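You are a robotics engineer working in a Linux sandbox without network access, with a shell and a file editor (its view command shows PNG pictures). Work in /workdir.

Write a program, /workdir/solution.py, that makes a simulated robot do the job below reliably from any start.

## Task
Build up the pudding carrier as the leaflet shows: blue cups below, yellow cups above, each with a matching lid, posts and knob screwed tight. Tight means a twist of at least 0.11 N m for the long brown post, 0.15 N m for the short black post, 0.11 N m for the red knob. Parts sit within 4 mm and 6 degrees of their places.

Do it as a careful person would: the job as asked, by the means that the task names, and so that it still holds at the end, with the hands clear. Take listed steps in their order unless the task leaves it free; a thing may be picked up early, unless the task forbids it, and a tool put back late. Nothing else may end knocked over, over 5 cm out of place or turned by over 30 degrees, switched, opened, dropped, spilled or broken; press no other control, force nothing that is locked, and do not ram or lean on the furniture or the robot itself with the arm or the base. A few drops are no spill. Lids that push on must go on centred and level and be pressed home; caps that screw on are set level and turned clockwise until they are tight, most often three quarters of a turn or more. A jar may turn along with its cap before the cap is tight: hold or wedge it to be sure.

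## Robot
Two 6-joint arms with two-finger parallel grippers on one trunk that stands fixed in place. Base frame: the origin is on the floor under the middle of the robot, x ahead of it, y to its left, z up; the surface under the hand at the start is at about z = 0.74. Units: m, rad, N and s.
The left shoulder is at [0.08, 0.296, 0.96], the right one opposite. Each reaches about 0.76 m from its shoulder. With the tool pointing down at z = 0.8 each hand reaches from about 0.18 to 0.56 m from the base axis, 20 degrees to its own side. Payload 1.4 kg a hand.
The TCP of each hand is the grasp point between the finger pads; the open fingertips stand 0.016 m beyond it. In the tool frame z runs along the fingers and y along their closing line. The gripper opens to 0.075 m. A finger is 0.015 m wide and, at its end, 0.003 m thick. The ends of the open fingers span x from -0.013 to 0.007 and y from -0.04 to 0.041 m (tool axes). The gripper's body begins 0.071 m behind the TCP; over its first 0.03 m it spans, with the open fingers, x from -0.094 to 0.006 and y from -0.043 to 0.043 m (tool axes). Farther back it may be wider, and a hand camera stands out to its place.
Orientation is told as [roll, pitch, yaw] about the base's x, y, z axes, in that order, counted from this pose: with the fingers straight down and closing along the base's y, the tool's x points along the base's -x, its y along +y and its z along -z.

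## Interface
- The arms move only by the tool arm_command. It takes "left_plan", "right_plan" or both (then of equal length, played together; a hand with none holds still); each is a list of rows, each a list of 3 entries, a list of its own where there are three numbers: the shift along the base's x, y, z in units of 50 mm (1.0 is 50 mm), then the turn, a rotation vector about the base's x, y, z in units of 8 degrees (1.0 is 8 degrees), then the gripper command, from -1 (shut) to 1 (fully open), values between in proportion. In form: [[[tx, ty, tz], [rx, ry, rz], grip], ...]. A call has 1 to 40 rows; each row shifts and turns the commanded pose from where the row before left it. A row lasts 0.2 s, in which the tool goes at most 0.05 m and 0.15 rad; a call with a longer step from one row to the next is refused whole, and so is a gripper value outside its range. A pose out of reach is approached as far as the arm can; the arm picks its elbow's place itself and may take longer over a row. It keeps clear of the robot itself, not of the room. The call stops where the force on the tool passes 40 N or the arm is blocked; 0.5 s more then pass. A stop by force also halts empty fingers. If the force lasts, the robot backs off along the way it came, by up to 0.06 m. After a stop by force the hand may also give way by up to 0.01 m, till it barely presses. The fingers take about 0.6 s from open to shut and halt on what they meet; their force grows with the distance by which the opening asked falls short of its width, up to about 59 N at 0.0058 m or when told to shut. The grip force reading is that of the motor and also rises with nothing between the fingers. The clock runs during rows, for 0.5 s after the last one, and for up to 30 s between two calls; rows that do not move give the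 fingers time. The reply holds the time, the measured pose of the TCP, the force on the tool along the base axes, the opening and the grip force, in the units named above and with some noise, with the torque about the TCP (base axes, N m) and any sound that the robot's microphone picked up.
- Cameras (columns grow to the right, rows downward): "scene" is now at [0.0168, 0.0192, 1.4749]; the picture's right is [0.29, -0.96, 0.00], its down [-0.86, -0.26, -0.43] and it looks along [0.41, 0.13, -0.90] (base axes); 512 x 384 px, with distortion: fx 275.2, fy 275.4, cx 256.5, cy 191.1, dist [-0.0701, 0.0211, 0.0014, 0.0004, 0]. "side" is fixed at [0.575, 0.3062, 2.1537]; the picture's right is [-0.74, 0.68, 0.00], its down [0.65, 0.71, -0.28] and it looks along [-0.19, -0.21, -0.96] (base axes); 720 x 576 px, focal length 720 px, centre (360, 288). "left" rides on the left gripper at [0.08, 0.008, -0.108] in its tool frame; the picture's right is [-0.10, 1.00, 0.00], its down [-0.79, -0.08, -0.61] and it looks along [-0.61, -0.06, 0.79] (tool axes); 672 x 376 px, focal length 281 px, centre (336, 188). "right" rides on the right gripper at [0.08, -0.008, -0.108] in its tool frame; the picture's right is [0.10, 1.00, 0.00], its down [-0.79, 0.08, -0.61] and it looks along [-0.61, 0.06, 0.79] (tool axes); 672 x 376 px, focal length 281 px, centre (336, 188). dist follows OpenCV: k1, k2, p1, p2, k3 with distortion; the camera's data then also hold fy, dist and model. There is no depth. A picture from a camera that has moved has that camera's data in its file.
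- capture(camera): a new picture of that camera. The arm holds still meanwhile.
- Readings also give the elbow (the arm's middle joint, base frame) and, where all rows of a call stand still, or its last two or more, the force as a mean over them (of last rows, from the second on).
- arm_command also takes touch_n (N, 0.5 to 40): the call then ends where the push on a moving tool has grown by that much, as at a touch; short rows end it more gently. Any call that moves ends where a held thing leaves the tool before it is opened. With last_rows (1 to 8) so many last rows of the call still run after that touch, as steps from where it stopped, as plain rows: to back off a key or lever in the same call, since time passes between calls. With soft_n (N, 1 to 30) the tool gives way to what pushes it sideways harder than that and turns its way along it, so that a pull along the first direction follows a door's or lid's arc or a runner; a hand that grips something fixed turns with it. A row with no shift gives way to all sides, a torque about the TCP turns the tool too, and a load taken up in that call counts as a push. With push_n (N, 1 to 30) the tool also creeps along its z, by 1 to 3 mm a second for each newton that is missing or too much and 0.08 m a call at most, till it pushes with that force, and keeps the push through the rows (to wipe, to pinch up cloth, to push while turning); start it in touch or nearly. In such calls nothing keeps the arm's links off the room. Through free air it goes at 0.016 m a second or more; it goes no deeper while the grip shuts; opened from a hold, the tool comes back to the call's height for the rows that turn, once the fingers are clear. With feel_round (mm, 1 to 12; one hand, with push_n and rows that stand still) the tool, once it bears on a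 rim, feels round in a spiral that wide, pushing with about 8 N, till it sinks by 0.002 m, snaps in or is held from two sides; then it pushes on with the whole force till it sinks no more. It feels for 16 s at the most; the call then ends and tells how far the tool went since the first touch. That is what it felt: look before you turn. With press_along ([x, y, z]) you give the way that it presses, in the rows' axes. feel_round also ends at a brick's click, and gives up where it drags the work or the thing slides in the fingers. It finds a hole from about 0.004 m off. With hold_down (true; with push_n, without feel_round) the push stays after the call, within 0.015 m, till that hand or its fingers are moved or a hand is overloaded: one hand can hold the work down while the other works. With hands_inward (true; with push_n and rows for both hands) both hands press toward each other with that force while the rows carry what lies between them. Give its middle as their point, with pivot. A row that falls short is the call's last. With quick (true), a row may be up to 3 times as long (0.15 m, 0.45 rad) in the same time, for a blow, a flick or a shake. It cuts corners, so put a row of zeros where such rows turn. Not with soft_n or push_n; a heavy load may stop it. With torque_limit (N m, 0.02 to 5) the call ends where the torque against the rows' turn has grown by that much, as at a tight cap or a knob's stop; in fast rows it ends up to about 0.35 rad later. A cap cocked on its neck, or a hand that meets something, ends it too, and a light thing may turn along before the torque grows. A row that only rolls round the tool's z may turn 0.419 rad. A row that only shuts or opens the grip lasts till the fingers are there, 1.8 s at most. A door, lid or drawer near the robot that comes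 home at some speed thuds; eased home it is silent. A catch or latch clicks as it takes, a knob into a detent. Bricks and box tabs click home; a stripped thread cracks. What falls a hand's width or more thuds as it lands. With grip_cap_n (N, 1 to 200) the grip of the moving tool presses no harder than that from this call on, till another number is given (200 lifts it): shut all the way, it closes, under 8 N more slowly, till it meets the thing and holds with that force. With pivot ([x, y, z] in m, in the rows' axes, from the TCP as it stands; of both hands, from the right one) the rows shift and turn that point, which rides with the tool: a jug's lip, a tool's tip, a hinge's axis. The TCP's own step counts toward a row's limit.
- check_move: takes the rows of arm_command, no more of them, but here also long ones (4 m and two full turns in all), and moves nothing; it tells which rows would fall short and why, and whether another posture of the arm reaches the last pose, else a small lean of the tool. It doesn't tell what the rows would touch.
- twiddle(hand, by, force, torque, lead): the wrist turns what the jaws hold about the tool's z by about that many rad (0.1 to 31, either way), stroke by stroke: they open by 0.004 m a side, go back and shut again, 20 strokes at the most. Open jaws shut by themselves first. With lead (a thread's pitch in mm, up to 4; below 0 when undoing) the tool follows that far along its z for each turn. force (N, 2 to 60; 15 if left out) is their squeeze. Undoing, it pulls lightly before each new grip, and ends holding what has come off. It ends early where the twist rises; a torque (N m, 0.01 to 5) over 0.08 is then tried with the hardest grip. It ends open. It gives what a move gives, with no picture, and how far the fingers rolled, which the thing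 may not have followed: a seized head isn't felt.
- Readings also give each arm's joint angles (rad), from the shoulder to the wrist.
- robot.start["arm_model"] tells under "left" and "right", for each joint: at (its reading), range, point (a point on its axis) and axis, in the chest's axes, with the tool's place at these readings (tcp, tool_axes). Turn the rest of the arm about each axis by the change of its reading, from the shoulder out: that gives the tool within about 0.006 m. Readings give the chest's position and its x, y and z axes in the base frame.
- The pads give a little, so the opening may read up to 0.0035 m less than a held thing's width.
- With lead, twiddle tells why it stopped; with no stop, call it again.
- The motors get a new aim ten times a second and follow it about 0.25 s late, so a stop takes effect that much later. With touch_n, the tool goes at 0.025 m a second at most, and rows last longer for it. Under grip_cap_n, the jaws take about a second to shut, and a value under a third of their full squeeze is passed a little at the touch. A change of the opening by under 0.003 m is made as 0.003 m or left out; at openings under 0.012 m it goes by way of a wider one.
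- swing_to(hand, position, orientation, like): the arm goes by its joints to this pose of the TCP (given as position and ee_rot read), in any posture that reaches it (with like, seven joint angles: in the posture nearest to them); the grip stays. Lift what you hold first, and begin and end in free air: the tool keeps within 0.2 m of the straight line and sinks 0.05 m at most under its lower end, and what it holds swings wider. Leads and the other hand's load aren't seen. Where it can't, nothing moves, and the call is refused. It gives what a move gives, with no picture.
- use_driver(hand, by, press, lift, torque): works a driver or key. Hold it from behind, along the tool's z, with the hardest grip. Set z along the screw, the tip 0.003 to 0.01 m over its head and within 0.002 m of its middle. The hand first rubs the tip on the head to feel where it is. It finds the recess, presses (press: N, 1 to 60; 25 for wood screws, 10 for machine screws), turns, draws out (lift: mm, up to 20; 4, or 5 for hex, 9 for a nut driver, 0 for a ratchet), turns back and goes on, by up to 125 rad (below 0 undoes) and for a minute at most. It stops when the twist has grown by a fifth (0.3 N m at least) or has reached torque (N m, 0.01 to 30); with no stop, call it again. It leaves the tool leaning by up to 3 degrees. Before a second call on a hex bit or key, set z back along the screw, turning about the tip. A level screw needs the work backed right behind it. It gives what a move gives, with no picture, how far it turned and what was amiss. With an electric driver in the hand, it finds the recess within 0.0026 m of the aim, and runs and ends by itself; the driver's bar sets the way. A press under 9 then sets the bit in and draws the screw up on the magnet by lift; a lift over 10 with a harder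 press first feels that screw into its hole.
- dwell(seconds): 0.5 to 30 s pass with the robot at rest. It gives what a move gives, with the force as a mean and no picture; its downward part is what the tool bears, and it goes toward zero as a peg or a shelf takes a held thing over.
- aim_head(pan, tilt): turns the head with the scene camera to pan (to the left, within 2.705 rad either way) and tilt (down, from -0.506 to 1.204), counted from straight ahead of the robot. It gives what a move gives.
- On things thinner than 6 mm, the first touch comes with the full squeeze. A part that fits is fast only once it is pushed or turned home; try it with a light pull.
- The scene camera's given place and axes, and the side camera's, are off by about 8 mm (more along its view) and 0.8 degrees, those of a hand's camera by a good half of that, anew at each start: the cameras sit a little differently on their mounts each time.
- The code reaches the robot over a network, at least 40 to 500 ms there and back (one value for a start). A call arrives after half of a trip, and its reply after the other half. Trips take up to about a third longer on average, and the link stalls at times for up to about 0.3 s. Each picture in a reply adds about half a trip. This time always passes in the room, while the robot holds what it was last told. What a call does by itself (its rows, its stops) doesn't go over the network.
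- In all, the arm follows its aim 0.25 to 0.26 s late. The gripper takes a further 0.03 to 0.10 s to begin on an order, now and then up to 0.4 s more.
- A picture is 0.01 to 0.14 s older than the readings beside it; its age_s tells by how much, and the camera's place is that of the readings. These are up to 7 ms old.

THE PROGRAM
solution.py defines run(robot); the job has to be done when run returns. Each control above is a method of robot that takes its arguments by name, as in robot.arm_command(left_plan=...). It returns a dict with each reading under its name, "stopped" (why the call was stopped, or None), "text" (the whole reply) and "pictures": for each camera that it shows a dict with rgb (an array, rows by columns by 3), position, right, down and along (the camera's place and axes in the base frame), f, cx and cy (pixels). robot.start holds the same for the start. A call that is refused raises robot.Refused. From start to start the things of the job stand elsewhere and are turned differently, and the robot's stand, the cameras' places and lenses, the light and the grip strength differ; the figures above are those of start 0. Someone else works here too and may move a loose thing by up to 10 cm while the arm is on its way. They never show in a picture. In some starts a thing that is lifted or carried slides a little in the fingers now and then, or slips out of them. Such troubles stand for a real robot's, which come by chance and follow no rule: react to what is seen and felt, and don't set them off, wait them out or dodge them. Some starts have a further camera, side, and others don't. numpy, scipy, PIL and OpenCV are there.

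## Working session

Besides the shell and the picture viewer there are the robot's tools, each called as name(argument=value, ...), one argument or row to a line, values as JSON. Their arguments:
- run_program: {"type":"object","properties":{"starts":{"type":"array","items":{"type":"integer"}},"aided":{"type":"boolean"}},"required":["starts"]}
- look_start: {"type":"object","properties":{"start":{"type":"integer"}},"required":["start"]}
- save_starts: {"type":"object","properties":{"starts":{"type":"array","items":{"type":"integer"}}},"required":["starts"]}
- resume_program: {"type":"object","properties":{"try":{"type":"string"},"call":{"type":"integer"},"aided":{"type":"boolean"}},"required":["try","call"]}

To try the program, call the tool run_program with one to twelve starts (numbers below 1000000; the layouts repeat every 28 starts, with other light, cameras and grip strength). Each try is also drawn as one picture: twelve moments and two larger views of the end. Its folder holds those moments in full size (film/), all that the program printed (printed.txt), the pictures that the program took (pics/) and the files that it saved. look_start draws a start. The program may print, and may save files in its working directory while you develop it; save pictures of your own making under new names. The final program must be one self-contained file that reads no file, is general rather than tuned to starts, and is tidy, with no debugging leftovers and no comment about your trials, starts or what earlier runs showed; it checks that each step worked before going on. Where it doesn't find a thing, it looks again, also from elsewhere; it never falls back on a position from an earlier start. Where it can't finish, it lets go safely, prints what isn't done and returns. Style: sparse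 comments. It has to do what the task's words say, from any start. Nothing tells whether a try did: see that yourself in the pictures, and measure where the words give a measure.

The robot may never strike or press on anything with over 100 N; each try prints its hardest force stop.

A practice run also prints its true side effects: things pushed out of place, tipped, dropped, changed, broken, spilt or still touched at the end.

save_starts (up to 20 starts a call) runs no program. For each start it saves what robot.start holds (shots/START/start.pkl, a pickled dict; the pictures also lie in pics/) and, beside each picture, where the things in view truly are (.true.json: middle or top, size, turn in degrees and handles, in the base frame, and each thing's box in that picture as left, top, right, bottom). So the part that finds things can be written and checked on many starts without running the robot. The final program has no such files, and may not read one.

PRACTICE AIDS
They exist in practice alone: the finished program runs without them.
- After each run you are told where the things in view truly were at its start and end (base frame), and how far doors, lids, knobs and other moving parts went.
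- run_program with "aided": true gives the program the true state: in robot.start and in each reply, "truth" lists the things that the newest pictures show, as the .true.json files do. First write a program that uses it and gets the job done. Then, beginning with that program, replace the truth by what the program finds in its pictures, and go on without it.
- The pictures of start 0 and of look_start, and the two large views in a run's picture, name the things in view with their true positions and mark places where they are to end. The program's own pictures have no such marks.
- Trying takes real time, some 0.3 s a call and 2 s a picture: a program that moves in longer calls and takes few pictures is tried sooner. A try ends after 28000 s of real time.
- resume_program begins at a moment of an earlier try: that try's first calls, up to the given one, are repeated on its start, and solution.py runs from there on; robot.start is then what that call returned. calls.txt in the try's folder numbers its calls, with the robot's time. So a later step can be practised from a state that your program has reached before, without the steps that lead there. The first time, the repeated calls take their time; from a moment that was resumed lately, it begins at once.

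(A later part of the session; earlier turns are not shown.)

```bash
cd /workdir && cat src/world.py
```

```text
from see import *

STAND = np.array([(-0.2, -0.43, 0.8), (0.162, 0.43, 0.865)])
BOARD_FROM_BASE = np.array([(-0.181, -0.381, -0.05), (0.141, 0.381, 0)])
WORK_AREA = np.array([(0.12, -0.64, 0.72), (0.82, 0.64, 0.93)])
WOOD = np.array([113, 82, 50], np.float32)
DEGREE = np.pi / 180

# How a joint's true angle differs from its reading (mrad, mean and spread): an offset, sag per N m,
# backlash by the last direction, wind-up per 10 mrad of lag, and a part that drifts as the arm moves.
BEND_MEAN = np.array([[0, 0, 0, -20, 0, 0], [0, 0.8, 0, 5.5, 10, 0], [-1, -0.1, -0.2, -0.3, -0.7, -0.5],
                      [-3, -0.4, -0.2, -0.1, -1, -0.3], [0] * 6]) / 1000
BEND_SPREAD = np.array([[20, 20, 20, 45, 30, 30], [0, 1.2, 1.5, 5, 6, 3], [1] * 6, [2, 1, 1, 1, 1, 1], [1, 1, 1, 1.5, 1.5, 1.5]]) / 1000


def spread_of(shift, turn):
    return np.diag(np.r_[np.ones(3) * shift, np.ones(3) * turn] ** 2)


def tilt_of(T):
    return np.arccos(np.clip(T[..., 2, 2], -1, 1))


class Node:
    """An estimated pose T, in the room or riding on a parent, with six slots in the filter's state."""

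    def __init__(self, T, slot, parent=None):
        self.T, self.slot, self.parent = T, slot, parent

    @property
    def pose(self):
        return self.T if self.parent is None else self.parent.pose @ self.T

    def twists(self, size):
        J = np.zeros((6, size)) if self.parent is None else self.parent.twists(size)
        J[:, self.slot] = adjoint(self.pose)
        return J


class Thing(Node):
    def __init__(self, kind, T, slot):
        super().__init__(T, slot)
        self.kind, self.shape = kind, kind.shape
        self.sightings, self.misses, self.seen_at, self.settled, self.fit = 0, 0, -1, False, None
        self.taken_from, self.held_width = None, None

    @property
    def placed(self):
        return isinstance(self.parent, Thing)

    @property
    def held(self):
        return isinstance(self.parent, ArmModel)

    @property
    def in_carrier(self):
        return self.placed or self.kind.name == "base"

    @property
    def loose(self):
        return not (self.in_carrier or self.held)

    @property
    def middle(self):
        return apply(self.pose, self.shape.middle)


class ArmModel:
    """Where an arm truly is, given its readings."""

    def __init__(self, hand, world):
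        self.hand, self.bend, self.slot = hand, BEND_MEAN.copy(), world.allot(np.diag(BEND_SPREAD.ravel() ** 2))
        self.shoulder = pose(None, (0.06, 0.3 * SIDE[hand], SHOULDER_Z))
        self.root = Node(self.shoulder, world.allot(spread_of(0.006, 0.009)))
        self.camera = Node(camera_mount(hand), world.allot(spread_of([0.003, 0.003, 0.006], 0.006)), self)
        self.q, self.way, self.lag, self.width = None, np.zeros(6), np.zeros(6), 0.075

    @property
    def placement(self):
        return self.root.T @ inv(self.shoulder)

    @property
    def pose(self):
        return self.tool

    def joints(self, T):
        """The readings at which the tool truly has the poses T, and the room to the joints' limits."""
        return ik(self.hand, inv(self.placement) @ T, self.error)

    def tools(self, q):
        return self.placement @ fk(self.hand, q + self.error)

    @contextlib.contextmanager
    def posed(self, q):
        """Takes the arm as being at other readings for a while."""
        now, self.q = self.q, q
        try:
            self.refresh()
            yield
        finally:
            self.q = now
            self.refresh()

    def refresh(self):
        self.load = np.array([np.ones(6), gravity_torques(self.hand, self.q), self.way, 100 * np.clip(self.lag, -0.02, 0.02), np.ones(6)])
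        self.error = (self.bend * self.load).sum(0)
        points, axes, T = chain(self.hand, self.q + self.error)
        self.points, self.axes, self.tool = apply(self.placement, points), axes @ self.root.T[:3, :3].T, self.placement @ T

    def twists(self, size):
        J = self.root.twists(size)
        J[:, self.slot] = np.tile(np.c_[np.cross(self.points, self.axes), self.axes].T, len(self.load)) * self.load.ravel()
        return J

    def blocks(self):
        ends = apply(self.placement, link_ends(self.hand, self.q + self.error))
        links = [(Block(rod(a, b, r + 0.008)), np.eye(4)) for a, b, r in zip(ends, ends[1:], LINK_RADII)]
        return hand_blocks(self.tool, self.width), links


class World:
    """One Kalman filter over the arms' errors, the cameras' mounts and the poses of all things."""

    def __init__(self):
        self.P, self.things, self.spare, self.lenses, self.wood, self.clock = np.zeros((0, 0)), [], [], {}, {}, 0
        self.arms = {hand: ArmModel(hand, self) for hand in SIDE}
        self.head, self.head_given = Node(np.eye(4), self.allot(spread_of(0.008, 0.012))), np.eye(4)
        self.stand, self.home, self.slab = STAND.copy(), np.r_[WORK_AREA.mean(0)[:2], BOARD], None

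    @property
    def board(self):
        return self.home + BOARD_FROM_BASE

    def find_board(self):
        """The base stands at its place on the board at first."""
        for base in self.of("base"):
            self.home = np.r_[base.pose[:2, 3], BOARD]
            self.slab = Slab(*self.board)

    def allot(self, spread):
        if self.spare:
            slot = self.spare.pop()
            self.P[slot], self.P[:, slot] = 0, 0
        else:
            slot = slice(len(self.P), len(self.P) + len(spread))
            self.P = np.pad(self.P, (0, len(spread)))
        self.P[slot, slot] = spread
        return slot

    def of(self, name):
        return [t for t in self.things if t.kind.name == name]

    def forget(self, thing):
        self.things.remove(thing)
        self.spare.append(thing.slot)

    def loosen(self, node, shift, turn):
        self.P[node.slot, node.slot] += spread_of(shift, turn)

    def spread(self, node, frame=None):
        """The covariance of a node's pose in its own axes, relative to another node or to the room."""
        A = self.relative(node, frame)
        return A @ self.P @ A.T

    def relative(self, node, frame):
        J = node.twists(len(self.P)) - (0 if frame is None else frame.twists(len(self.P)))
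        return adjoint(inv(node.pose)) @ J

    def hand_over(self, thing, parent):
        """Lets a thing ride on an arm or on another thing, or with None stand in the room."""
        T, F = thing.pose, np.eye(len(self.P))
        F[thing.slot] = self.relative(thing, parent)
        self.P = F @ self.P @ F.T
        thing.parent, thing.T, thing.settled = parent, T if parent is None else inv(parent.pose) @ T, False

    def move_arm(self, hand, q, lag, width):
        arm = self.arms[hand]
        if arm.q is not None:
            step = q - arm.q
            arm.way = np.clip(arm.way + np.sign(step) * np.maximum(np.abs(step) - 0.002, 0) / 0.002, -1, 1)
            keep = np.exp(-np.linalg.norm(step) / 0.6 - np.minimum(np.abs(step), 0.02) * 2)
            drift = slice(arm.slot.stop - 6, arm.slot.stop)
            arm.bend[-1] *= keep
            self.P[drift] *= keep[:, None]
            self.P[:, drift] *= keep
            self.P[drift, drift] += np.diag((1 - keep ** 2) * BEND_SPREAD[-1] ** 2)
        arm.q, arm.lag, arm.width = q, lag, width
        arm.refresh()

    def shift(self, dx):
        for arm in self.arms.values():
            arm.bend += dx[arm.slot].reshape(arm.bend.shape)
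        for node in [self.head, *self.things, *(n for arm in self.arms.values() for n in (arm.root, arm.camera))]:
            node.T = nudged(node.T, dx[node.slot])
        for arm in self.arms.values():
            arm.refresh()

    def measure(self, node, frame, T, H, g=0, noise=0):
        """Takes in that node has the pose T in frame, with information H, pull g and an added covariance."""
        total = np.zeros(len(self.P))
        for _ in range(3):
            A = self.relative(node, frame)
            gain = self.P @ A.T @ np.linalg.inv(np.eye(6) + H @ (A @ self.P @ A.T + noise))
            expected = node.pose if frame is None else inv(frame.pose) @ node.pose
            step = gain @ (g + H @ (between(expected, T) + A @ total)) - total
            self.shift(step)
            total += step
            if np.abs(step).max() < 0.004:
                break
        self.P -= gain @ H @ A @ self.P
        self.P = (self.P + self.P.T) / 2

    def pin(self, node, frame, T, spreads):
        """Takes in that node is at T in frame, as far as the six spreads tell; its turn about its own axis stays."""
        now = node.pose if frame is None else inv(frame.pose) @ node.pose
        turn = inv(T) @ now
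        self.measure(node, frame, T @ pose(rot(2, np.arctan2(turn[1, 0], turn[0, 0]))), np.diag(np.power(spreads, -2.0)))

    def settle(self, thing):
        """A thing that stands nearly level, either way up, and nearly on the board or table does so exactly."""
        T, spread = thing.pose, np.sqrt(np.diag(self.spread(thing)))
        lean = np.pi * (T[2, 2] < 0)
        level = min(np.array([BOARD, TABLE]) - thing.shape.lowest(lean), key=lambda z: abs(z - T[2, 3]))
        sure = spread[2] < 0.003 and spread[3:5].max() < 4 * DEGREE
        if sure and abs(tilt_of(T) - lean) < 5 * DEGREE and abs(T[2, 3] - level) < 0.0035:
            self.pin(thing, None, pose(rot(0, lean), (*T[:2, 3], level)), [1, 1, 0.0006, 0.006, 0.006, 9])
            thing.settled = True

    def balanced(self, name, rgb, camera):
        """A picture without its camera's colour cast, going by how the board's wood has looked to that camera so far."""
        (low, high), lens = self.board, self.lenses[name]
        X = apply(inv(camera.pose), box(*np.linspace(low[:2] + 0.02, high[:2] - 0.02, 24).T, [BOARD]))
        colours = sample(rgb, lens.pixels(X))[lens.inside(lens.pixels(X)) & (X[:, 2] > 0.05)]
        wooden = (np.abs(np.diff(np.log((colours + 8) / (WOOD + 8)))).max(1) < 0.2) & (colours[:, 0] > 35)
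        self.wood[name] = np.r_[self.wood.get(name, np.tile(WOOD, (10, 1))), colours[wooden]][:6000]
        gain = WOOD / np.median(self.wood[name], 0)
        return np.minimum(rgb * gain, 255 * gain.min())

    def open_view(self, name, picture):
        if name not in self.lenses:
            self.lenses[name] = Lens(picture)
        if name not in SIDE:
            step = inv(self.head_given) @ given_camera(picture)
            self.head.T, self.head_given = self.head.T @ step, given_camera(picture)
            turn = np.linalg.norm(log_rot(step[:3, :3]))
            self.loosen(self.head, 0.0003 + 0.005 * min(turn, 1), 0.0005 + 0.008 * min(turn, 1))
        camera = self.arms[name].camera if name in SIDE else self.head
        view = View(self.balanced(name, picture["rgb"].astype(np.float32), camera), self.lenses[name], camera)
        if name in SIDE and np.trace(self.P[camera.slot, camera.slot][:3, :3]) > 0.002 ** 2:
            self.find_mount(view, self.arms[name])
        back = inv(camera.pose)
        view.add_cover([(Block(box(*self.stand.T)), back)], 4)
        for hand, arm in self.arms.items():
            own, links = ([(block, back @ T) for block, T in blocks] for blocks in arm.blocks())
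            if hand == name:
                view.add_cover(own[:len(FINGER_BLOCKS) + 2], 2)
            else:
                view.add_cover(own + links, 3)
        return view

    def find_mount(self, view, arm):
        """Measures how a camera sits on its hand from the outline of the fingers."""
        prior = inv(arm.camera.T)
        edges = view.finger_edges(arm.width, prior)
        shifts = box(*(np.arange(-n, n + 1, 2) for n in (10, 10, 16))) / 1000
        uv, dark = view.lens.pixels(apply(prior, edges.X) + shifts[:, None]), cv2.GaussianBlur(view.planes[DARK], (0, 0), 1.5)
        step = np.clip(sample(dark, uv - 3 * edges.normal) - sample(dark, uv + 3 * edges.normal), -0.4, 0.4)
        fingers = Node(np.eye(4), slice(0, 0), arm)
        fingers.twists = arm.twists
        fit = view.fit(lambda T: view.finger_edges(arm.width, T), prior, self.spread(fingers, arm.camera), (6, 4, 3, 2, 2),
                       shifted(prior, shifts[step.mean(1).argmax()]))
        if fit and fit.share > 0.5:
            self.measure(fingers, arm.camera, fit.T, fit.H / 4, fit.g / 4, spread_of(0.0005, 0.002))

    def find_stand(self, view):
        """Measures where the grey top of the robot's stand ends, as the things are placed."""
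        x, y = np.mgrid[-0.025:0.025:0.0005, -0.15:0.15:0.005]
        X = apply(inv(view.camera.pose), np.stack([STAND[1, 0] + x, y, STAND[1, 2] + 0 * x], -1))
        rgb = sample(cv2.GaussianBlur(view.rgb, (0, 0), 1), view.lens.pixels(X))
        rise = np.median(np.gradient(np.log((rgb[..., 0] + 8) / (rgb[..., 2] + 8)), axis=0), 1)
        first = (rise > 0.4 * rise.max()).argmax()
        self.stand[1, 0] = STAND[1, 0] + x[first + rise[first:first + 10].argmax(), 0]

    def others(self, view, thing, T):
        """What else may overlap with a thing at T in the picture, as (shape, pose in the camera's frame)."""
        back, middle = inv(view.camera.pose), apply(T, thing.shape.middle)
        beside = self.slab and box_distance(apply(view.camera.pose, middle) * (1, 1, 0) + TABLE * UP, *self.board) > 0.005
        out = [(self.slab, back)] if beside else []
        for other in self.things:
            there = apply(back, other.middle)
            apart = np.arccos(np.clip(unit(middle) @ unit(there), -1, 1))
            size = thing.shape.reach / np.linalg.norm(middle) + other.shape.reach / np.linalg.norm(there)
            if other is not thing and apart < 1.3 * size + 0.05:
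                out.append((other.shape, back @ other.pose))
        return out

    @staticmethod
    def view_noise(view, thing, T):
        """What a single view can't tell about a pose however many edges it shows, in the thing's own axes."""
        shape, blur = thing.shape, 0.003 if thing.parent is view.camera.parent is not None else 0.001
        middle = apply(T, shape.middle)
        far, sight = np.linalg.norm(middle), unit(middle) @ T[:3, :3]
        noise = spread_of(0.0001 + 0.0009 * far, 0.0007 * far / shape.reach + 0.001)
        noise[:3, :3] += np.outer(sight, sight) * (0.002 * far + blur * far ** 2 / shape.reach) ** 2
        lever = adjoint(pose(None, shape.middle))
        return lever @ noise @ lever.T

    def attempt(self, view, thing, prior, spread, start=None):
        """Fits a thing in a view from a prior pose in the camera's frame; the fit gets a score from 0 to 1."""
        shape, T = thing.shape, prior if start is None else start
        far = max(np.linalg.norm(apply(T, shape.middle)), 0.05)
        doubt = view.lens.f[0] / far * np.sqrt(np.trace(spread[:3, :3]) + shape.reach ** 2 * np.trace(spread[3:5, 3:5]))
        size = view.lens.f[0] * shape.radius / far
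        if start is None and doubt > 6:
            T = view.slide(shape, T, min(3 * doubt, 70))[0]
        spans = [s for s in (12, 8, 5, 3) if s <= max(3, min(3 * doubt, 0.3 * size + 2))] + [2, 2]
        others = self.others(view, thing, T)
        fit = view.fit(lambda T: view.edges(shape, T, others), prior, spread + self.view_noise(view, thing, T), spans, T)
        if fit:
            fit.likeness = 0.75 if thing.parent else view.likeness(thing.kind, fit.T, others)
            fit.score, fit.size = 0.65 * fit.share + 0.35 * fit.likeness, size
        return fit

    def accept(self, view, thing, fit):
        self.measure(thing, view.camera, fit.T, fit.H / 3, fit.g / 3, self.view_noise(view, thing, fit.T))
        if fit.size > 12 and fit.count > 25:
            thing.sightings, thing.misses, thing.seen_at, thing.fit = thing.sightings + 1, 0, self.clock, fit
        if thing.loose and not thing.settled:
            self.settle(thing)

    def showing(self, view, thing):
        """The share of a thing's outline that the view should show."""
        T = inv(view.camera.pose) @ thing.pose
        middle = apply(T, thing.shape.middle)
        if middle[2] < 0.03 or not view.lens.inside(view.lens.pixels(middle), -view.lens.f[0] * thing.shape.reach / middle[2]):
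            return 0.0
        X = apply(T, thing.shape.contours(inv(T)[:3, 3], 0.006)[:, :3])
        free = view.free(view.lens.pixels(X), X[:, 2]) & (X[:, 2] > 0.03)
        return (free & (cast_all(self.others(view, thing, T), X / np.maximum(X[:, 2:], 1e-3))[0] > X[:, 2] - 0.002)).mean()

    def track(self, view, thing):
        """Follows a known thing in a view. One that has plainly gone from its place is forgotten."""
        showing = self.showing(view, thing)
        if showing < (0.12 if thing.kind.folds else 0.3):
            return
        prior = inv(view.camera.pose) @ thing.pose
        spread = self.spread(thing, view.camera)
        fit = self.attempt(view, thing, prior, spread)
        score = fit.score if fit else 0
        if not (thing.sightings or thing.kind.folds or thing.parent):
            if fit and fit.size > 12 and showing > 0.55:
                view.doubtful.append((thing, score, fit.likeness))
            return
        wide = self.leeway(thing)
        if score < 0.72 and wide.any() and (fit is None or fit.size > 12):
            second = self.attempt(view, thing, prior, spread + wide)
            if second and second.count > 25 and second.score > max(score + 0.12, 0.62):
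                self.P[thing.slot, thing.slot] += wide
                fit, score, thing.settled = second, second.score, thing.settled and thing.placed
        if fit and fit.size > 12 and thing.loose and "lid" in thing.kind.name and tilt_of(thing.pose) > 10 * DEGREE:
            fit = self.try_flip(view, thing, fit)
            score = fit.score
        if score > 0.55:
            self.accept(view, thing, fit)
        elif showing > 0.55 and thing.loose:
            view.doubtful.append((thing, score, view.likeness(thing.kind, prior, self.others(view, thing, prior))))
        elif showing > 0.55 and fit and fit.size > 12:
            thing.misses += 1

    def try_flip(self, view, lid, fit):
        """A lid has much the same outline either way up; turns it over if that fits the view better or gets it out of the wood."""
        flipped = self.attempt(view, lid, fit.T @ LID_FLIP, spread_of(0.002, 0.05), fit.T @ LID_FLIP)
        if not flipped or flipped.score < max(fit.score - 0.1, 0.6):
            return fit
        X = apply(view.camera.pose @ np.array([fit.T, flipped.T]), lid.shape.skin(0.004))
        raised = np.diff(np.minimum(X[..., 2] - TABLE, box_distance(X, *self.board)).min(1).clip(max=0))[0]
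        better = flipped.score > fit.score + 0.03 and flipped.share * flipped.count > fit.share * fit.count
        if raised < (-0.002 if better else 0.003):
            return fit
        F = np.eye(len(self.P))
        F[lid.slot, lid.slot] = adjoint(LID_FLIP)
        self.P, lid.T = F @ self.P @ F.T, lid.T @ LID_FLIP
        self.loosen(lid, 0.001, 0.03)
        return flipped

    @staticmethod
    def leeway(thing):
        """How far a thing may have moved unnoticed."""
        if thing.kind.name == "base":
            return spread_of([0.005, 0.005, 0], [0, 0, 8 * DEGREE])
        if thing.placed and thing.settled:
            return spread_of(0.0005, [3 * DEGREE, 3 * DEGREE, 8 * DEGREE]) * bool(thing.kind.folds)
        return spread_of(0.005, 8 * DEGREE)

    def levels(self, view, uv):
        """The heights at which a thing seen at a pixel may rest: by the board, or on the carrier."""
        camera, out = view.camera.pose, [(TABLE + BOARD) / 2]
        ray = camera[:3, :3] @ view.lens.rays(uv)
        for thing in self.things:
            top = apply(thing.pose, (0, 0, thing.shape.ledge))
            spot = camera[:3, 3] + ray * (top[2] + 0.015 - camera[2, 3]) / ray[2]
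            if thing.in_carrier and np.hypot(*(spot - top)[:2]) < thing.shape.radius + 0.015 and np.abs(np.subtract(out, top[2])).min() > 0.01:
                out.append(top[2])
        return out

    def guesses(self, view, kind, uv, level):
        """The ways in which a thing may rest at a pixel, as (pose, spread, lean)."""
        camera = view.camera.pose
        ray, out = camera[:3, :3] @ view.lens.rays(uv), []
        for rest in kind.rests:
            if rest == 0:
                lean = 0.05 if level < BOARD else 0.15
                ways = [(rot(2, a), 0.004) for a in np.arange(4 if kind.folds else 1) * np.pi / 6]
                spread = spread_of([0.03, 0.03, 0.006], [lean, lean, 0.3 * bool(kind.folds)])
            else:
                ways = [(rot(2, a) @ rot(1, rest), 0.001) for a in np.arange(12 if rest < 3 else 1) * np.pi / 6]
                spread = spread_of([0.03, 0.03, 0.006], [0.2, 0.2, 0])
            for R, above in ways:
                height = level + above - kind.shape.lowest(rest) + R[2] @ kind.shape.middle
                middle = camera[:3, 3] + ray * (height - camera[2, 3]) / ray[2]
                T, S = pose(R, middle - R @ kind.shape.middle), spread.copy()
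                S[:3, :3] = R.T @ S[:3, :3] @ R
                lever = adjoint(pose(None, kind.shape.middle))
                out.append((T, lever @ S @ lever.T, rest))
        return out

    def identify(self, view, kinds, uv):
        """The best explanation of a patch of paint: (fit, thing, spread) or None."""
        back, tries, free = inv(view.camera.pose), [], self.unexplained(view, kinds[0].paint)
        planes = {p: np.where(free, plane, np.minimum(plane, 0.4)) for p, plane in view.planes.items()}
        J = view.camera.twists(len(self.P))
        unsure = J @ self.P @ J.T
        for level, kind in itertools.product(self.levels(view, uv), kinds):
            ranked = []
            for T, spread, rest in self.guesses(view, kind, uv, level):
                span = view.lens.f[0] * kind.shape.reach / max(apply(back @ T, kind.shape.middle)[2], 0.05) * 0.7
                start, score = view.slide(kind.shape, back @ T, span, planes)
                ranked.append((score, rest, level, Thing(kind, T, None), spread, start))
            ranked.sort(key=lambda r: -r[0])
            tries += [r for r in ranked if r[1] == 0][:2] + [r for r in ranked if r[1] > 0][:4]
        best = None
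        for _, rest, level, thing, spread, start in sorted(tries, key=lambda r: r[1] > 0):
            A = adjoint(inv(thing.T))
            fit = self.attempt(view, thing, back @ thing.T, spread + A @ unsure @ A.T, start)
            if fit and fit.count > 14:
                there = view.camera.pose @ fit.T
                low = there[2, 3] + thing.shape.lowest(tilt_of(there))
                fit.rank = fit.score + 0.05 * np.log(fit.count) + 0.02 * (rest == 0) - 0.05 * (rest > 2)
                fit.rank -= 20 * max(abs(low - level) - 0.018, 0) + 0.5 * max(abs(tilt_of(there) - rest) - 0.25, 0)
                if best is None or fit.rank > best[0].rank:
                    best = fit, thing, spread
                if fit.score > 0.9 and fit.size > 14:
                    break
        return best if best and best[0].score > 0.62 and best[0].likeness > 0.45 and best[0].rank > 0.78 else None

    def chart(self, view):
        """Notes where the pixels of a view lie on the table and which paint each should show, -1 where a loose thing is."""
        camera = view.camera.pose
        rays = view.lens.grid @ camera[:3, :3].T.astype(np.float32)
        view.depth = (0.765 - camera[2, 3]) / np.minimum(rays[..., 2], -1e-3)
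        view.spots = camera[:3, 3].astype(np.float32) + rays * view.depth[..., None]
        view.expected, nearest = np.zeros(view.cover[::2, ::2].shape, int), np.full(view.cover[::2, ::2].shape, np.inf)
        for thing in self.things:
            T = inv(camera) @ thing.pose
            if apply(T, thing.shape.middle)[2] > 0.02:
                window = tuple(slice(s.start // 2, (s.stop + 1) // 2) for s in view.lens.window(apply(T, thing.shape.hull)))
                rays = view.lens.grid[::2, ::2][window]
                depth, paint, _ = (a.reshape(rays.shape[:2]) for a in cast_all([(thing.shape, T)], rays.reshape(-1, 3)))
                view.expected[window] = np.where(depth < nearest[window], paint if thing.in_carrier else -1, view.expected[window])
                nearest[window] = np.minimum(nearest[window], depth)

    @staticmethod
    def unexplained(view, paint):
        """The pixels where nothing that is known accounts for a paint."""
        known = cv2.dilate(np.isin(view.expected, (-1, paint)).astype(np.uint8), np.ones((3, 3))).repeat(2, 0).repeat(2, 1)
        return (known[:view.cover.shape[0], :view.cover.shape[1]] == 0) & (view.cover > 8)

    def suspects(self, view, kind):
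        """The pixels where a thing of some kind is looked for: all if one is lacking, else those near the hand
        to which one that is out of sight may have been moved."""
        inside = ((view.spots > WORK_AREA[0]) & (view.spots < WORK_AREA[1])).all(-1) & (view.depth < 1.1)
        if kind in self.wanted() and not (kind.folds and self.of(kind.name)):
            return inside
        strays = [t for t in self.of(kind.name) if t.loose and t.seen_at < self.clock
                  and np.linalg.norm(t.middle - view.camera.pose[:3, 3]) < 0.4 and self.showing(view, t) < 0.3]
        near = [((view.spots - t.middle.astype(np.float32)) ** 2).sum(-1) < 0.13 ** 2 for t in strays]
        return inside & (view.depth < 0.3) & np.any(near, 0)

    def discover(self, view):
        self.chart(view)
        for paint in dict.fromkeys(kind.paint for kind in KINDS.values()):
            areas = {kind: self.suspects(view, kind) for kind in KINDS.values() if kind.paint == paint}
            group, fresh, failures = [kind for kind in areas if areas[kind].any()], np.any(list(areas.values()), 0), 0
            while failures < 3 and fresh.any():
                size = max(int(min(kind.shape.radius for kind in group) * view.lens.f[0] / np.median(view.depth[fresh])), 2)
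                mask = ((view.planes[paint] > 0.5) & fresh & self.unexplained(view, paint)).astype(np.float32)
                dense = cv2.blur(cv2.blur(mask, (size + 1,) * 2), (size + 1,) * 2) * mask
                y, x = np.unravel_index(dense.argmax(), dense.shape)
                if dense[y, x] < 0.25:
                    break
                found = self.identify(view, [kind for kind in areas if kind in group or not kind.folds], np.array([x, y], float))
                if found and self.admit(view, *found):
                    self.chart(view)
                else:
                    failures += 1
                fresh &= np.hypot(*np.ogrid[-y:fresh.shape[0] - y, -x:fresh.shape[1] - x]) > (0.5 if found else 1.3) * size

    def admit(self, view, fit, thing, spread):
        middle = apply(view.camera.pose @ fit.T, thing.shape.middle)
        if box_distance(middle, *WORK_AREA) > 0 or any(t.shape.distance(apply(inv(t.pose), middle)) < 0.004 for t in self.things):
            return False
        if thing.kind.name == "base":
            thing.T, spread = pose(thing.T[:3, :3], (*thing.T[:2, 3], BOARD)), spread_of([0.03, 0.03, 1e-4], [1e-4, 1e-4, 0.3])
        kin = [t for t in self.of(thing.kind.name) if t.sightings > 1]
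        strays = [t for t in kin if t.loose and t.seen_at < self.clock and np.linalg.norm(t.middle - middle) < 0.13]
        if len(kin) >= thing.kind.count and strays and fit.size > 12:
            self.forget(min(strays, key=lambda t: np.linalg.norm(t.middle - middle)))
        thing.slot = self.allot(spread)
        self.things.append(thing)
        self.accept(view, thing, fit)
        return True

    def wanted(self):
        """The kinds of which fewer things are known for sure than there are."""
        return [kind for kind in KINDS.values() if sum(t.sightings > 1 for t in self.of(kind.name)) < kind.count]

    def observe(self, name, picture, only=None):
        self.clock += 1
        view = self.open_view(name, picture)
        eye = view.camera.pose[:3, 3]
        things = [t for t in self.things if only is None or t in only]
        for thing in sorted(things, key=lambda t: (t.kind.name != "base", not t.placed, np.linalg.norm(t.middle - eye) / t.shape.radius)):
            self.track(view, thing)
        for thing, score, likeness in view.doubtful:
            if thing in self.things:
                self.reconsider(view, thing, score, likeness)
        if only is None:
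            self.discover(view)
        return view

    def reconsider(self, view, thing, score, likeness):
        """A thing doesn't look as expected: it lies another way, or it has gone."""
        self.things.remove(thing)
        kinds = [kind for kind in KINDS.values() if kind.paint == thing.kind.paint and kind.name != "base"]
        self.chart(view)
        found = self.identify(view, kinds, view.lens.pixels(apply(inv(view.camera.pose), thing.middle)))
        if (found and found[0].size > 12 and self.admit(view, *found)) or likeness < 0.1 or thing.sightings == 0 and score < 0.4:
            self.spare.append(thing.slot)
        else:
            self.things.append(thing)
```

```bash
cd /workdir && cat src/look.py src/handle.py
```

```text
from plan import *
from devview import say  #dev

# A hand's first views: the point looked at (from the base, ahead and to the hand's side), the distance and the heading.
SURVEY = (0, 0, 0.26, 0), (0.08, 0.25, 0.27, -0.5), (-0.1, 0.3, 0.26, 0.5), (-0.12, 0.05, 0.25, -0.9), (0, 0, 0.2, -0.8)


class Scout:
    """Gets the arms about and keeps the picture of the world up to date."""

    def __init__(self, robot):
        self.robot, self.world = robot, World()
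        self.drives = {hand: Drive(robot, self.world, hand) for hand in SIDE}
        self.planner, self.missed_at, self.sights = Planner(self.world), None, []

    def loose(self, *names):
        return [t for t in self.world.things if t.kind.name in names and t.loose and t.sightings]

    def seen(self, thing):
        return thing.seen_at == self.world.clock

    def look(self, camera, only=None):
        view = self.world.observe(camera, self.robot.capture(camera=camera)["pictures"][camera], only)
        self.robot.drawn(self.world, view)  #dev
        return view

    def parked(self, hand):
        return np.abs(self.world.arms[hand].q - self.planner.parked[hand]).max() < 0.06

    def park(self, hand):
        if not self.parked(hand):
            self.travel(hand, self.planner.parked[hand], make_way=False)

    def travel(self, hand, q, width=None, make_way=True):
        """Takes an arm through free air to the readings q, with the other arm out of the way if need be."""
        drive, held = self.drives[hand], self.planner.held_by(hand)
        span = max(drive.arm.width, width or 0)
        paths = self.planner.transit(hand, q, span)
        if make_way and (paths is None or len(paths) > 3 and not held) and not self.parked(other_than(hand)):
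            self.park(other_than(hand))
            paths = self.planner.transit(hand, q, span)
        if paths is None:
            raise Setback(f"no free way for the {hand} arm")
        drive.follow(*paths, speed=LOADED if held else BRISK)
        if width and abs(width - drive.opening) > 0.001:
            drive.open(width)

    def go_to_any(self, hand, goals):
        """Takes an empty arm to the first of some readings that there is a free way to; tells whether there was one."""
        for q in goals[:3]:
            paths = self.planner.transit(hand, q, self.world.arms[hand].width)
            if paths is not None:
                self.drives[hand].follow(*paths)
                return True
        return False

    def view_from(self, hand, point, distances, dislike=None, skip=()):
        """Looks at a point with a hand's camera, if there is a place to do so from."""
        if self.go_to_any(hand, self.planner.viewpoints(hand, point, distances, dislike, skip)):
            self.look(hand)

    def look_anew(self, hand, thing):
        """Looks at a thing from another side than the hand's camera has now or has had lately."""
        point, camera = thing.middle, self.world.arms[hand].camera
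        used = [unit(point - eye) for target, eye in self.sights[-8:] + [(point, camera.pose[:3, 3])] if np.linalg.norm(target - point) < 0.03]
        self.view_from(hand, point, [0.18, 0.22, 0.27],
                       lambda sight: 2 * ((sight @ np.transpose(used)) ** 8).max(1) + thing.loose * sight[:, 2], [thing])
        self.sights.append((point, camera.pose[:3, 3]))

    def overview(self, pan=0.0, tilt=1.05):
        self.robot.aim_head(pan=pan, tilt=tilt)
        return self.look("scene")

    def survey(self):
        """Finds the base and the parts. The same pictures tell where the arms truly are."""
        world, planner = self.world, self.planner
        for camera in ("scene", "left", "right"):
            world.observe(camera, self.robot.start["pictures"][camera])
        for hand in SIDE:
            self.park(hand)
        for pan in (0.0, 0.5, -0.5):
            view = self.overview(pan)
            if world.of("base"):
                break
        world.find_board()
        planner.map_paper(view)
        for hand, side in SIDE.items():
            for x, y, far, heading in SURVEY:
                wish = unit([np.cos(heading), side * np.sin(heading), -1.3])
                self.view_from(hand, world.home + (x, side * y, 0.02), [far, far + 0.03], lambda sight: 3 * (1 - sight @ wish), world.things)
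            world.find_board()
            self.confirm(hand)
            self.park(hand)
        if not world.of("base"):
            raise Setback("the base is nowhere to be seen", 4)
        world.find_stand(view)
        self.search(lambda: not world.wanted())

    def nearer_hand(self, point):
        return "left" if point[1] > 0 else "right"

    def confirm(self, hand):
        """Takes a closer look at what has only been glimpsed on a hand's side, and forgets what two such looks don't show."""
        tried = []
        for kind in KINDS.values():
            if sum(t.sightings > 0 for t in self.world.of(kind.name)) > kind.count and self.loose(kind.name):
                min(self.loose(kind.name), key=lambda t: t.fit.score).sightings = 0
        while True:
            glimpsed = [t for t in self.world.things if t.sightings < 2 and t.loose and self.nearer_hand(t.middle) == hand]
            untried = [t for t in glimpsed if sum(np.linalg.norm(t.middle - p) < 0.03 for p in tried) < 2]
            if not untried:
                break
            thing = min(untried, key=lambda t: np.linalg.norm(t.middle - self.world.arms[hand].tool[:3, 3]))
            tried.append(thing.middle)
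            self.look_anew(hand, thing)
        for thing in glimpsed:
            if not thing.sightings:
                self.world.forget(thing)

    def search(self, found):
        """Looks round till found() holds: where a thing was missed, from the head, and then all over the work area."""
        if self.missed_at is not None:
            centre, self.missed_at = np.r_[self.missed_at[:2], BOARD], None
            for far, step in ((0.24, (0, 0, 0)), (0.3, (-0.06, 0.06, 0)), (0.3, (0.06, -0.06, 0))):
                if not found():
                    self.view_from(self.nearer_hand(centre), centre + step, [far, far + 0.04], None, self.world.things)
        if not found():
            for hand in SIDE:
                self.park(hand)
            self.overview()
        for hand, side in SIDE.items():
            spots = [(x, side * y, BOARD) for y in (0.06, 0.26, 0.46) for x in (0.19, 0.35, 0.5, 0.66)]
            for spot in [None, self.world.home + 0.1 * UP, *spots]:
                if found():
                    return
                if spot is not None:
                    self.view_from(hand, np.array(spot), [0.22, 0.26, 0.3], None, self.world.things)
                self.confirm(hand)
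            self.park(hand)
from look import *


def gap_between(A, B):
    """How far apart two poses of a round thing are, and by what angle their axes differ."""
    return np.linalg.norm(A[:3, 3] - B[:3, 3]), np.arccos(np.clip(A[:3, 2] @ B[:3, 2], -1, 1))


class Handler(Scout):
    """Takes things up and sets them down."""

    def refind(self, thing, camera):
        """Looks at a thing again; it may turn out to lie elsewhere."""
        middle = thing.middle
        self.look(camera)
        if thing in self.world.things:
            return thing
        near = [t for t in self.loose(thing.kind.name) if np.linalg.norm(t.middle - middle) < 0.13]
        if not near:
            self.missed_at = middle
            raise Setback(f"the {thing.kind.name} has gone from its place")
        return min(near, key=lambda t: np.linalg.norm(t.middle - middle))

    def take(self, thing, plan):
        """Takes a thing up by the leg that plan(thing) gives; returns the thing and the leg."""
        for _ in range(5):
            leg, planned = plan(thing), thing.pose
            say("take", thing.kind.name, leg.hand, thing.middle, "cost", leg.cost, "tilt", tilt_of(thing.pose) / DEGREE, "tool", leg and 180 - tilt_of(thing.pose @ leg.hold) / DEGREE, leg and leg.end[:3, 3])  #dev
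            drive = self.drives[leg.hand]
            self.park(other_than(leg.hand))
            self.travel(leg.hand, drive.arm.joints(backed(thing.pose @ leg.hold, STAND_OFF))[0], leg.opening)
            for distance in (0.022, 0):
                seen = self.refind(thing, leg.hand)
                shift, lean = gap_between(seen.pose, planned)
                gap = self.planner.clearance(leg.hand, drive.arm.joints(seen.pose @ leg.hold)[0][None], leg.opening, [seen])[0]
                if seen is not thing or shift > 0.012 or lean > 0.25 or gap < -0.0025:
                    thing = seen
                    if not distance:
                        self.withdraw(drive)
                    break
                drive.go(backed(thing.pose @ leg.hold, distance))
            else:
                self.grasp(drive, thing, leg)
                return thing, leg
        raise Setback(f"the {thing.kind.name} doesn't stay where it is")

    def grasp(self, drive, thing, leg):
        world, arm = self.world, drive.arm
        drive.home_in(thing.pose @ leg.hold, within=(0.002, 0.002, 0.0015), tries=3)
        width = drive.close(thing.kind.force)
        say("  closed", width * 1000, "left", drive.left * 1000)  #dev
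        if not -0.005 < width - leg.width < 0.003:
            drive.open(leg.opening)
            world.loosen(thing, 0.005, 0.15)
            thing.sightings = int(bool(thing.kind.folds))
            self.withdraw(drive)
            self.look(leg.hand)
            raise Setback(f"the grip missed the {thing.kind.name}")
        thing.taken_from, thing.held_width, drive.load = thing.pose, width, thing.kind.weight
        world.hand_over(thing, arm)
        self.centre_in_hand(thing, leg.hold)
        drive.follow(self.planner.lifting(leg.hand, LIFT), speed=GENTLE)
        self.check_hold(drive, thing)

    def centre_in_hand(self, thing, hold):
        """The shutting fingers shift a thing to their middle and square it to their pads."""
        band = np.array([0, 0, apply(hold, (0, 0, 0.006))[2]])
        point, axis = apply(thing.T, band), thing.T[:3, 2]
        R = exp_rot(np.cross(axis, unit(axis * (1, 0, 1)))) @ thing.T[:3, :3]
        thing.T = pose(R, point * (1, 0, 1) - R @ band)
        lever = adjoint(pose(None, band))
        self.world.P[thing.slot, thing.slot] += lever @ spread_of(0.0012, [0.04, 0.04, 0.04 * bool(thing.kind.folds)]) @ lever.T

    def check_hold(self, drive, thing):
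        """Measures how a thing sits in the hand, and that it still does. The other hand looks too if it stands by."""
        self.look(drive.hand)
        if not self.seen(thing) and drive.arm.width < thing.held_width - 0.004:
            raise Setback(f"the {thing.kind.name} has slipped from the fingers")
        if not self.parked(other_than(drive.hand)):
            say("  own", self.seen(thing), between(np.eye(4), thing.T) * 1000, np.sqrt(np.diag(self.world.spread(thing, drive.arm))) * 1000)  #dev
            self.look(other_than(drive.hand), [t for t in self.world.things if not t.loose])
        say("  in hand", self.seen(thing), getattr(thing.fit, "score", 0), between(np.eye(4), thing.T) * 1000, np.sqrt(np.diag(self.world.spread(thing, drive.arm))) * 1000)  #dev

    def withdraw(self, drive):
        """Draws an empty hand back or up, or another way if that leaves it more room."""
        tool = drive.arm.tool
        ways = unit(box(*[(0, -1, 1)] * 3) + 0.7 * (UP - tool[:3, 2]))
        paths = [drive.straight(backed(tool, 0.045)), self.planner.lifting(drive.hand, 0.045)]
        paths += [drive.straight(shifted(tool, 0.045 * way)) for way in ways]
        rooms = [-1 if path is None else np.minimum(self.planner.clearance(drive.hand, path, drive.arm.width), 0.003).mean() - 0.0007 * (k > 1)
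                 for k, path in enumerate(paths)]
        drive.follow(paths[np.argmax(rooms)], speed=GENTLE, expect=["reach"])

    def let_go(self, drive, thing, parent=None):
        drive.open(opening_for(drive.arm.width))
        self.world.hand_over(thing, parent)
        self.withdraw(drive)
        self.world.loosen(thing, 0.002, [0.05, 0.05, 0.03 * bool(thing.kind.folds)])

    def stand_by(self, drive, thing, q):
        """Posts the other hand where it will see a held thing from the side once the holding arm is at the readings q."""
        hand = other_than(drive.hand)
        with drive.arm.posed(q):
            point, across = apply(thing.pose, (0, 0, 0.012)), drive.arm.tool[:3, 1]
            own = unit(point - drive.arm.camera.pose[:3, 3])
            posts = self.planner.viewpoints(hand, point, [0.22, 0.26, 0.3, 0.34],
                                            lambda sight: 2 * (sight @ across) ** 2 + 3 * (sight @ own) ** 2)
        self.go_to_any(hand, [q for q in posts[:20] if self.planner.clearance(hand, q[None], MAX_OPENING)[0] > 0.015])

    def hover(self, drive, thing, site, height, watched=False):
        """Brings a held thing over the pose site(); gives a function for the tool's pose with the thing some height over it."""
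        for slack in (0, 0.002, 0.004)[:3 if np.hypot(*(site()[:3, 3] - self.world.home)[:2]) > BASE.radius else 2]:
            with self.planner.imagining(None, slack):
                goal = self.planner.leaving(drive.hand, thing, site(), height)
            if goal is not None:
                break
        else:
            raise Setback(f"the {thing.kind.name} can't be set down as it is held")
        turn = inv(site()) @ goal

        def tool(height):
            return shifted(site() @ turn, height * UP) @ inv(thing.T)

        q = drive.arm.joints(tool(height))[0]
        if watched:
            self.stand_by(drive, thing, q)
        self.travel(drive.hand, q)
        self.check_hold(drive, thing)
        return tool

    def set_down(self, drive, thing, site, rim=0.0, parent=None):
        """Lowers a held thing to the pose site(), past a rim of some height, and lets go."""
        tool = self.hover(drive, thing, site, rim + 0.022)
        for attempt in range(3):
            drive.go(tool(rim + 0.006))
            if attempt == 1:
                self.stand_by(drive, thing, drive.arm.q)
            self.check_hold(drive, thing)
            if rim:
                drive.home_in(tool(rim + 0.004), thing.T[:3, 3], (0.0012, 0.0012, 0.003), 5)
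                say("  over", drive.left * 1000)  #dev
            drive.go(tool(-0.002), SLOW, touching=True)
            if (thing.pose - site())[2, 3] > 0.002:
                drive.go(tool(-0.005), SLOW, touching=True)
            say("  down", (thing.pose - site())[:3, 3] * 1000)  #dev
            if (thing.pose - site())[2, 3] < (0.003 if rim and attempt < 2 else 0.008):
                self.let_go(drive, thing, parent)
                return
        raise Setback(f"the {thing.kind.name} doesn't go down into its place")

    def put_aside(self, drive, thing):
        """Gets a held thing out of the hand, on to a free spot or back to where it was."""
        goals = sorted(self.planner.resting_poses(thing, thing.kind.releases), key=tilt_of) + [thing.taken_from]
        for slack, T in itertools.product((0, 0.004), goals):
            with self.planner.imagining(None, slack):
                if self.planner.leaving(drive.hand, thing, T, 0.022) is not None:
                    self.set_down(drive, thing, lambda: T)
                    self.look(drive.hand)
                    return
        raise Setback(f"there is nowhere to put the {thing.kind.name}")
```

```bash
cd /workdir && cat src/job.py
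```

```text
from screw import *

PATIENCE = 14
SNUGLY, ALLOWED = (0.003, 4 * DEGREE, 2.5 * DEGREE), (0.004, 6 * DEGREE, 6 * DEGREE)


class Place:
    """A place in the carrier, on the thing in the place under it. rim: the height of a rim round it;
    tip: that of a stud through it; rest: that at which its part lands on the stud; twist: how it is tightened, if at all."""

    def __init__(self, name, under=None, at=(0, 0, 0), rim=0.0, tip=0.0, rest=0.001, twist=None):
        self.name, self.under, self.at, self.rim, self.tip, self.rest, self.twist = name, under, at, rim, tip, rest, twist
        self.thing, self.tight, self.amiss, self.tries = None, False, False, 0

    def site(self):
        return (self.under.thing.pose if self.under.thing else self.under.site()) @ pose(None, self.at)

    @property
    def done(self):
        return self.thing is not None and (self.tight or not self.twist)

    def errors(self):
        """How far its thing is off sideways and in height, how it leans and, if that matters, how it is turned."""
        D, fold = inv(self.site()) @ self.thing.pose, 2 * np.pi / (self.thing.kind.folds or np.inf)
        turn = (np.arctan2(D[1, 0], D[0, 0]) + fold / 2) % fold - fold / 2 if fold else 0.0
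        return np.array([np.hypot(*D[:2, 3]), D[2, 3], tilt_of(D), turn])

    def holds(self, distance, lean, turn):
        return (np.abs(self.errors()) < (distance, distance - 0.0005 if self.done else 0.008, lean, turn)).all()


def leaflet(base):
    """The places in the order of the leaflet, those of a kind together."""
    def level(colour, plate, height):
        cups = [Place(colour + " cup", plate, (*centre / 1000, height), rim=0.0065) for centre in RING_CENTRES]
        return cups + [Place(colour + " lid", cup, (0, 0, 0.036), rim=0.006) for cup in cups]

    tier = Place("tier", base, (0, 0, 0.085), tip=0.032)
    return [Place("long post", base, (0, 0, 0.013), tip=0.012, rest=0.004, twist=Twist(0.11, 0.25, 60, push=8)), *level("blue", base, 0.013),
            tier, *level("yellow", tier, 0.003),
            Place("short post", base, (0, 0, 0.105), tip=0.012, rest=0.004, twist=Twist(0.15, 0.2, 60)),
            Place("knob", base, (0, 0, 0.169), tip=0.012, rest=0.006, twist=Twist(0.11, 0.175, 32))]


class Job(Fitter):
    def __init__(self, robot):
        super().__init__(robot)
        self.ground = Place("base")
        self.places, self.reachable = leaflet(self.ground), {}
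        self.inspected = True

    def next_place(self):
        """Of the places of a kind, the far ones are filled first."""
        empty = [p for p in self.places if not p.done]
        return max((p for p in empty if p.name == empty[0].name), key=lambda p: p.site()[0, 3], default=None)

    def spare_parts(self):
        return self.loose(*(p.name for p in self.places if not p.thing))

    def from_post(self, thing):
        return np.hypot(*(thing.middle - self.base.middle)[:2])

    def outlook(self, thing):
        """The last place that a thing may go to, and the things as they will stand by then."""
        empty = [p for p in self.places if not p.thing]
        last = max(i for i, p in enumerate(empty) if p.name == thing.kind.name)
        return empty[last].site(), self.world.things + [Thing(KINDS[p.name], p.site(), None) for p in empty[:last]]

    def gets_cut_off(self, thing):
        """Whether the growing carrier would make a thing harder to get at than it is now."""
        goal, later = self.outlook(thing)
        known = np.linalg.norm(thing.middle - self.reachable.get(thing, 0)) < 0.01
        if known or self.from_post(thing) > 0.25 or len(later) == len(self.world.things):
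            return False
        with self.planner.imagining(later, -0.002):
            then = self.planner.route(thing, goal).cost
        if then > REGRASP_COST + 1 and self.planner.route(thing, goal, later).cost + 1 < then:
            return True
        if np.isfinite(then):
            self.reachable[thing] = thing.middle
        return False

    def look_ahead(self, place):
        """Puts aside what lies on the carrier and what the carrier would put out of reach."""
        for thing in sorted(self.spare_parts(), key=lambda t: -t.middle[2]):
            if thing in self.world.things:
                if self.from_post(thing) < BASE.radius and thing.kind.name != place.name or self.gets_cut_off(thing):
                    say("stage", thing.kind.name, thing.middle)  #dev
                    self.move_aside(thing)

    def move_aside(self, thing):
        thing, leg = self.take(thing, lambda t: self.route(t, *self.outlook(t)))
        self.set_down(self.drives[leg.hand], thing, lambda: leg.end)
        self.look(leg.hand)

    def route(self, thing, goal, later=None):
        leg = self.planner.route(thing, goal, later)
        if not leg:
            self.make_room(thing, goal)
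            raise Setback(f"the {thing.kind.name} can't be gripped where it lies")
        return leg

    def make_room(self, thing, goal):
        """For a thing that no grip reaches: looks again, moves what is in the way, or else makes do with less room."""
        hand = self.nearer_hand(thing.middle)
        if self.planner.clearance(hand, self.world.arms[hand].q[None], MAX_OPENING)[0] < 0.005:
            self.withdraw(self.drives[hand])
        self.look_anew(hand, thing)
        if thing not in self.world.things or self.planner.route(thing, goal):
            return
        for other in sorted(self.spare_parts(), key=lambda t: np.linalg.norm(t.middle - thing.middle)):
            if other is not thing and cdist([other.middle], [thing.middle, goal[:3, 3]]).min() < other.shape.radius + 0.13:
                with self.planner.imagining([t for t in self.world.things if t is not other]):
                    in_the_way = self.planner.route(thing, goal)
                if in_the_way and self.planner.route(other, *self.outlook(other)):
                    self.move_aside(other)
                    return
        self.planner.slack = min(self.planner.slack + 0.002, 0.006)

    def choose(self, place):
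        """The loose part that is best brought to a place."""
        self.search(lambda: self.loose(place.name))
        things = sorted(self.loose(place.name), key=lambda t: (self.from_post(t) > BASE.radius, self.planner.taking_cost(t)))
        if not things:
            raise Setback(f"no {place.name} is to be seen", 4)
        return next((t for t in things if len(things) > 1 and self.planner.route(t, place.site())), things[0])

    def bring(self, place):
        """Gets a part into a hand, held so that it can be left at its place."""
        for _ in range(5):
            goal = place.site()
            thing, leg = self.take(self.choose(place), lambda t: self.route(t, goal))
            if leg.end is goal:
                return self.drives[leg.hand], thing
            self.set_down(self.drives[leg.hand], thing, lambda: leg.end)
            self.look(leg.hand)
        raise Setback(f"the {place.name} can't be got into the right grip")

    def fill(self, place):
        drive, thing = self.bring(place)
        if place.tip:
            self.slide_on(drive, thing, place.site, place.tip, place.rest, place.under.thing)
        else:
            self.set_down(drive, thing, place.site, place.rim, place.under.thing)
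            self.jostled(0.0005, 0.005, 0.05)
            if not place.under.thing.kind.folds:
                self.world.loosen(place.under.thing, [0.0007, 0.0007, 0], 0)
        place.thing, place.tries, self.planner.slack = thing, place.tries + 1, 0.0
        self.look(drive.hand)
        say("  set", place.name, self.seen(thing), getattr(thing.fit, "score", 0), place.errors() * (1000, 1000, 57.3, 57.3), (thing.pose - place.site())[:3, 3] * 1000)  #dev
        if not self.sits(place, SNUGLY if place.tries < 3 else ALLOWED, [drive.hand] * 2):
            self.vacate(place)
            raise Setback(f"the {place.name} doesn't sit in its place")

    def sits(self, place, limits, hands):
        """Whether a part is seen to sit in its place, in the last picture or in a new one from each of some hands."""
        thing = place.thing
        for hand in [None, *hands]:
            if hand:
                self.park(other_than(hand))
                self.look_anew(hand, thing)
                say("  again", place.name, self.seen(thing), getattr(thing.fit, "score", 0), place.errors() * (1000, 1000, 57.3, 57.3))  #dev
            if self.seen(thing) and place.holds(*limits):
                self.seat(place)
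                return True
        return False

    def seat(self, place):
        """What sits in its place is level, and a stud centres it."""
        sideways, height = 0.0004 if place.tip else 1, 0.0005 if place.done else 1
        self.world.pin(place.thing, place.under.thing, pose(None, place.at), [sideways, sideways, height, 0.006, 0.006, 9])
        place.thing.settled, place.amiss = True, False

    def vacate(self, place):
        """A part that is out of its place counts as loose again, and so does what is on it."""
        for above in self.places:
            if above.under is place and above.thing:
                self.vacate(above)
        thing, place.thing, place.tight = place.thing, None, False
        self.world.hand_over(thing, None)
        if thing.seen_at < self.world.clock - 2:
            self.missed_at = thing.middle
            self.world.forget(thing)

    def covered(self, place):
        """Whether a part is screwed tight or shut in by later ones."""
        return place.tight or any(p.thing for p in self.places[self.places.index(place) + 1:] if place.tip or p.name == "tier")

    def missed(self, place, times):
        """Whether a part that should show has failed to in more than so many pictures."""
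        return place.thing is not None and place.thing.misses > times and not self.covered(place)

    def inspect(self):
        """Looks the carrier over from both sides, and more closely at whatever seems amiss."""
        filled = [p for p in self.places if p.thing]
        top = np.r_[self.base.middle[:2], max((p.thing.middle[2] for p in filled if p.rim), default=BOARD)]
        for hand, side in SIDE.items():
            self.park(other_than(hand))
            self.view_from(hand, top, [0.2, 0.24], lambda sight: 4 * (1 - sight @ unit((0.5, -0.7 * side, -0.8))), self.world.things)
        say("inspect", [(p.name, p.thing.misses, self.world.clock - p.thing.seen_at, (p.errors() * (1000, 1000, 57.3, 57.3)).round(1).tolist()) for p in filled])  #dev
        for place in filled:
            thing = place.thing
            if thing and (self.missed(place, 1) or not place.holds(*ALLOWED)):
                hand, thing.misses, thing.settled = self.nearer_hand(thing.middle - self.base.middle), 0, bool(place.tip)
                if self.sits(place, ALLOWED, [hand, other_than(hand), hand]) or not self.missed(place, 1) and place.holds(*ALLOWED):
                    thing.settled = True
                elif self.covered(place):
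                    place.amiss = True
                else:
                    self.vacate(place)
                thing.misses = 0

    def recover(self):
        """Empties the hands and gets them clear."""
        for hand, drive in self.drives.items():
            thing = self.planner.held_by(hand)
            if thing:
                drive.send([], 3, touching=True, expect=[""])
                self.look(hand)
                if self.seen(thing) or drive.arm.width > thing.held_width - 0.004:
                    drive.follow(self.planner.lifting(hand, LIFT), speed=GENTLE, touching=True)
                    self.put_aside(drive, thing)
                    continue
                self.missed_at = thing.middle
                self.world.forget(thing)
            if drive.grip == -1:
                drive.open(opening_for(drive.arm.width))
            if self.planner.clearance(hand, drive.arm.q[None], drive.arm.width)[0] < 0.012:
                self.withdraw(drive)

    def step(self):
        """Does the next thing that there is to do; tells whether there was one."""
        if self.ground.thing is None:
            self.survey()
            self.ground.thing = self.base
            return True
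        place = self.next_place()
        if not self.inspected or any(self.missed(p, 5) for p in self.places):
            self.inspected = True
            self.inspect()
        elif place is None:
            return False
        elif place.thing is None:
            if self.missed_at is not None:
                self.search(lambda: not self.world.wanted())
            self.look_ahead(place)
            self.fill(place)
            self.inspected = not (place.rim and self.next_place() and self.next_place().tip)
        else:
            self.screw(place.thing, place.site, place.twist)
            place.tight = True
            self.seat(place)
            self.inspected = self.next_place() is not None
        return True

    def build(self):
        """Goes on step by step, till all is done or too many steps in a row have brought nothing new."""
        troubled, record, patience = False, 0, PATIENCE
        while patience > 0:
            progress = sum(p.done + (p.thing is not None) for p in self.places)
            record, patience = (progress, PATIENCE) if progress > record else (record, patience - 1)
            try:
                if troubled:
                    near = any(np.linalg.norm((arm.tool[:3, 3] - self.world.home)[:2]) < 0.16 for arm in self.world.arms.values())
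                    self.inspected &= not (near and any(p.thing and p.rim for p in self.places))
                    self.recover()
                troubled = False
                if not self.step():
                    break
                self.robot.checkpoint(self)  #dev
            except Exception as setback:
                print("Setback:", setback)
                say("SETBACK", setback if isinstance(setback, Setback) else __import__("traceback").format_exc())  #dev
                troubled, patience = True, patience + 1 - getattr(setback, "weight", 1)

    def finish(self):
        """Leaves the hands empty and clear, and tells what isn't done."""
        for action in (self.recover, *(lambda hand=hand: self.park(hand) for hand in SIDE)):
                action()
        undone = [f"the {p.name} is " + ("not tight" if p.thing and not p.done else "not in its place")
                  for p in self.places if not p.done or p.amiss]
        print("Not done: " + "; ".join(undone) if undone else "The pudding carrier is built.")


def run(robot):
    job = Job(robot)
    job.build()
    job.finish()
```

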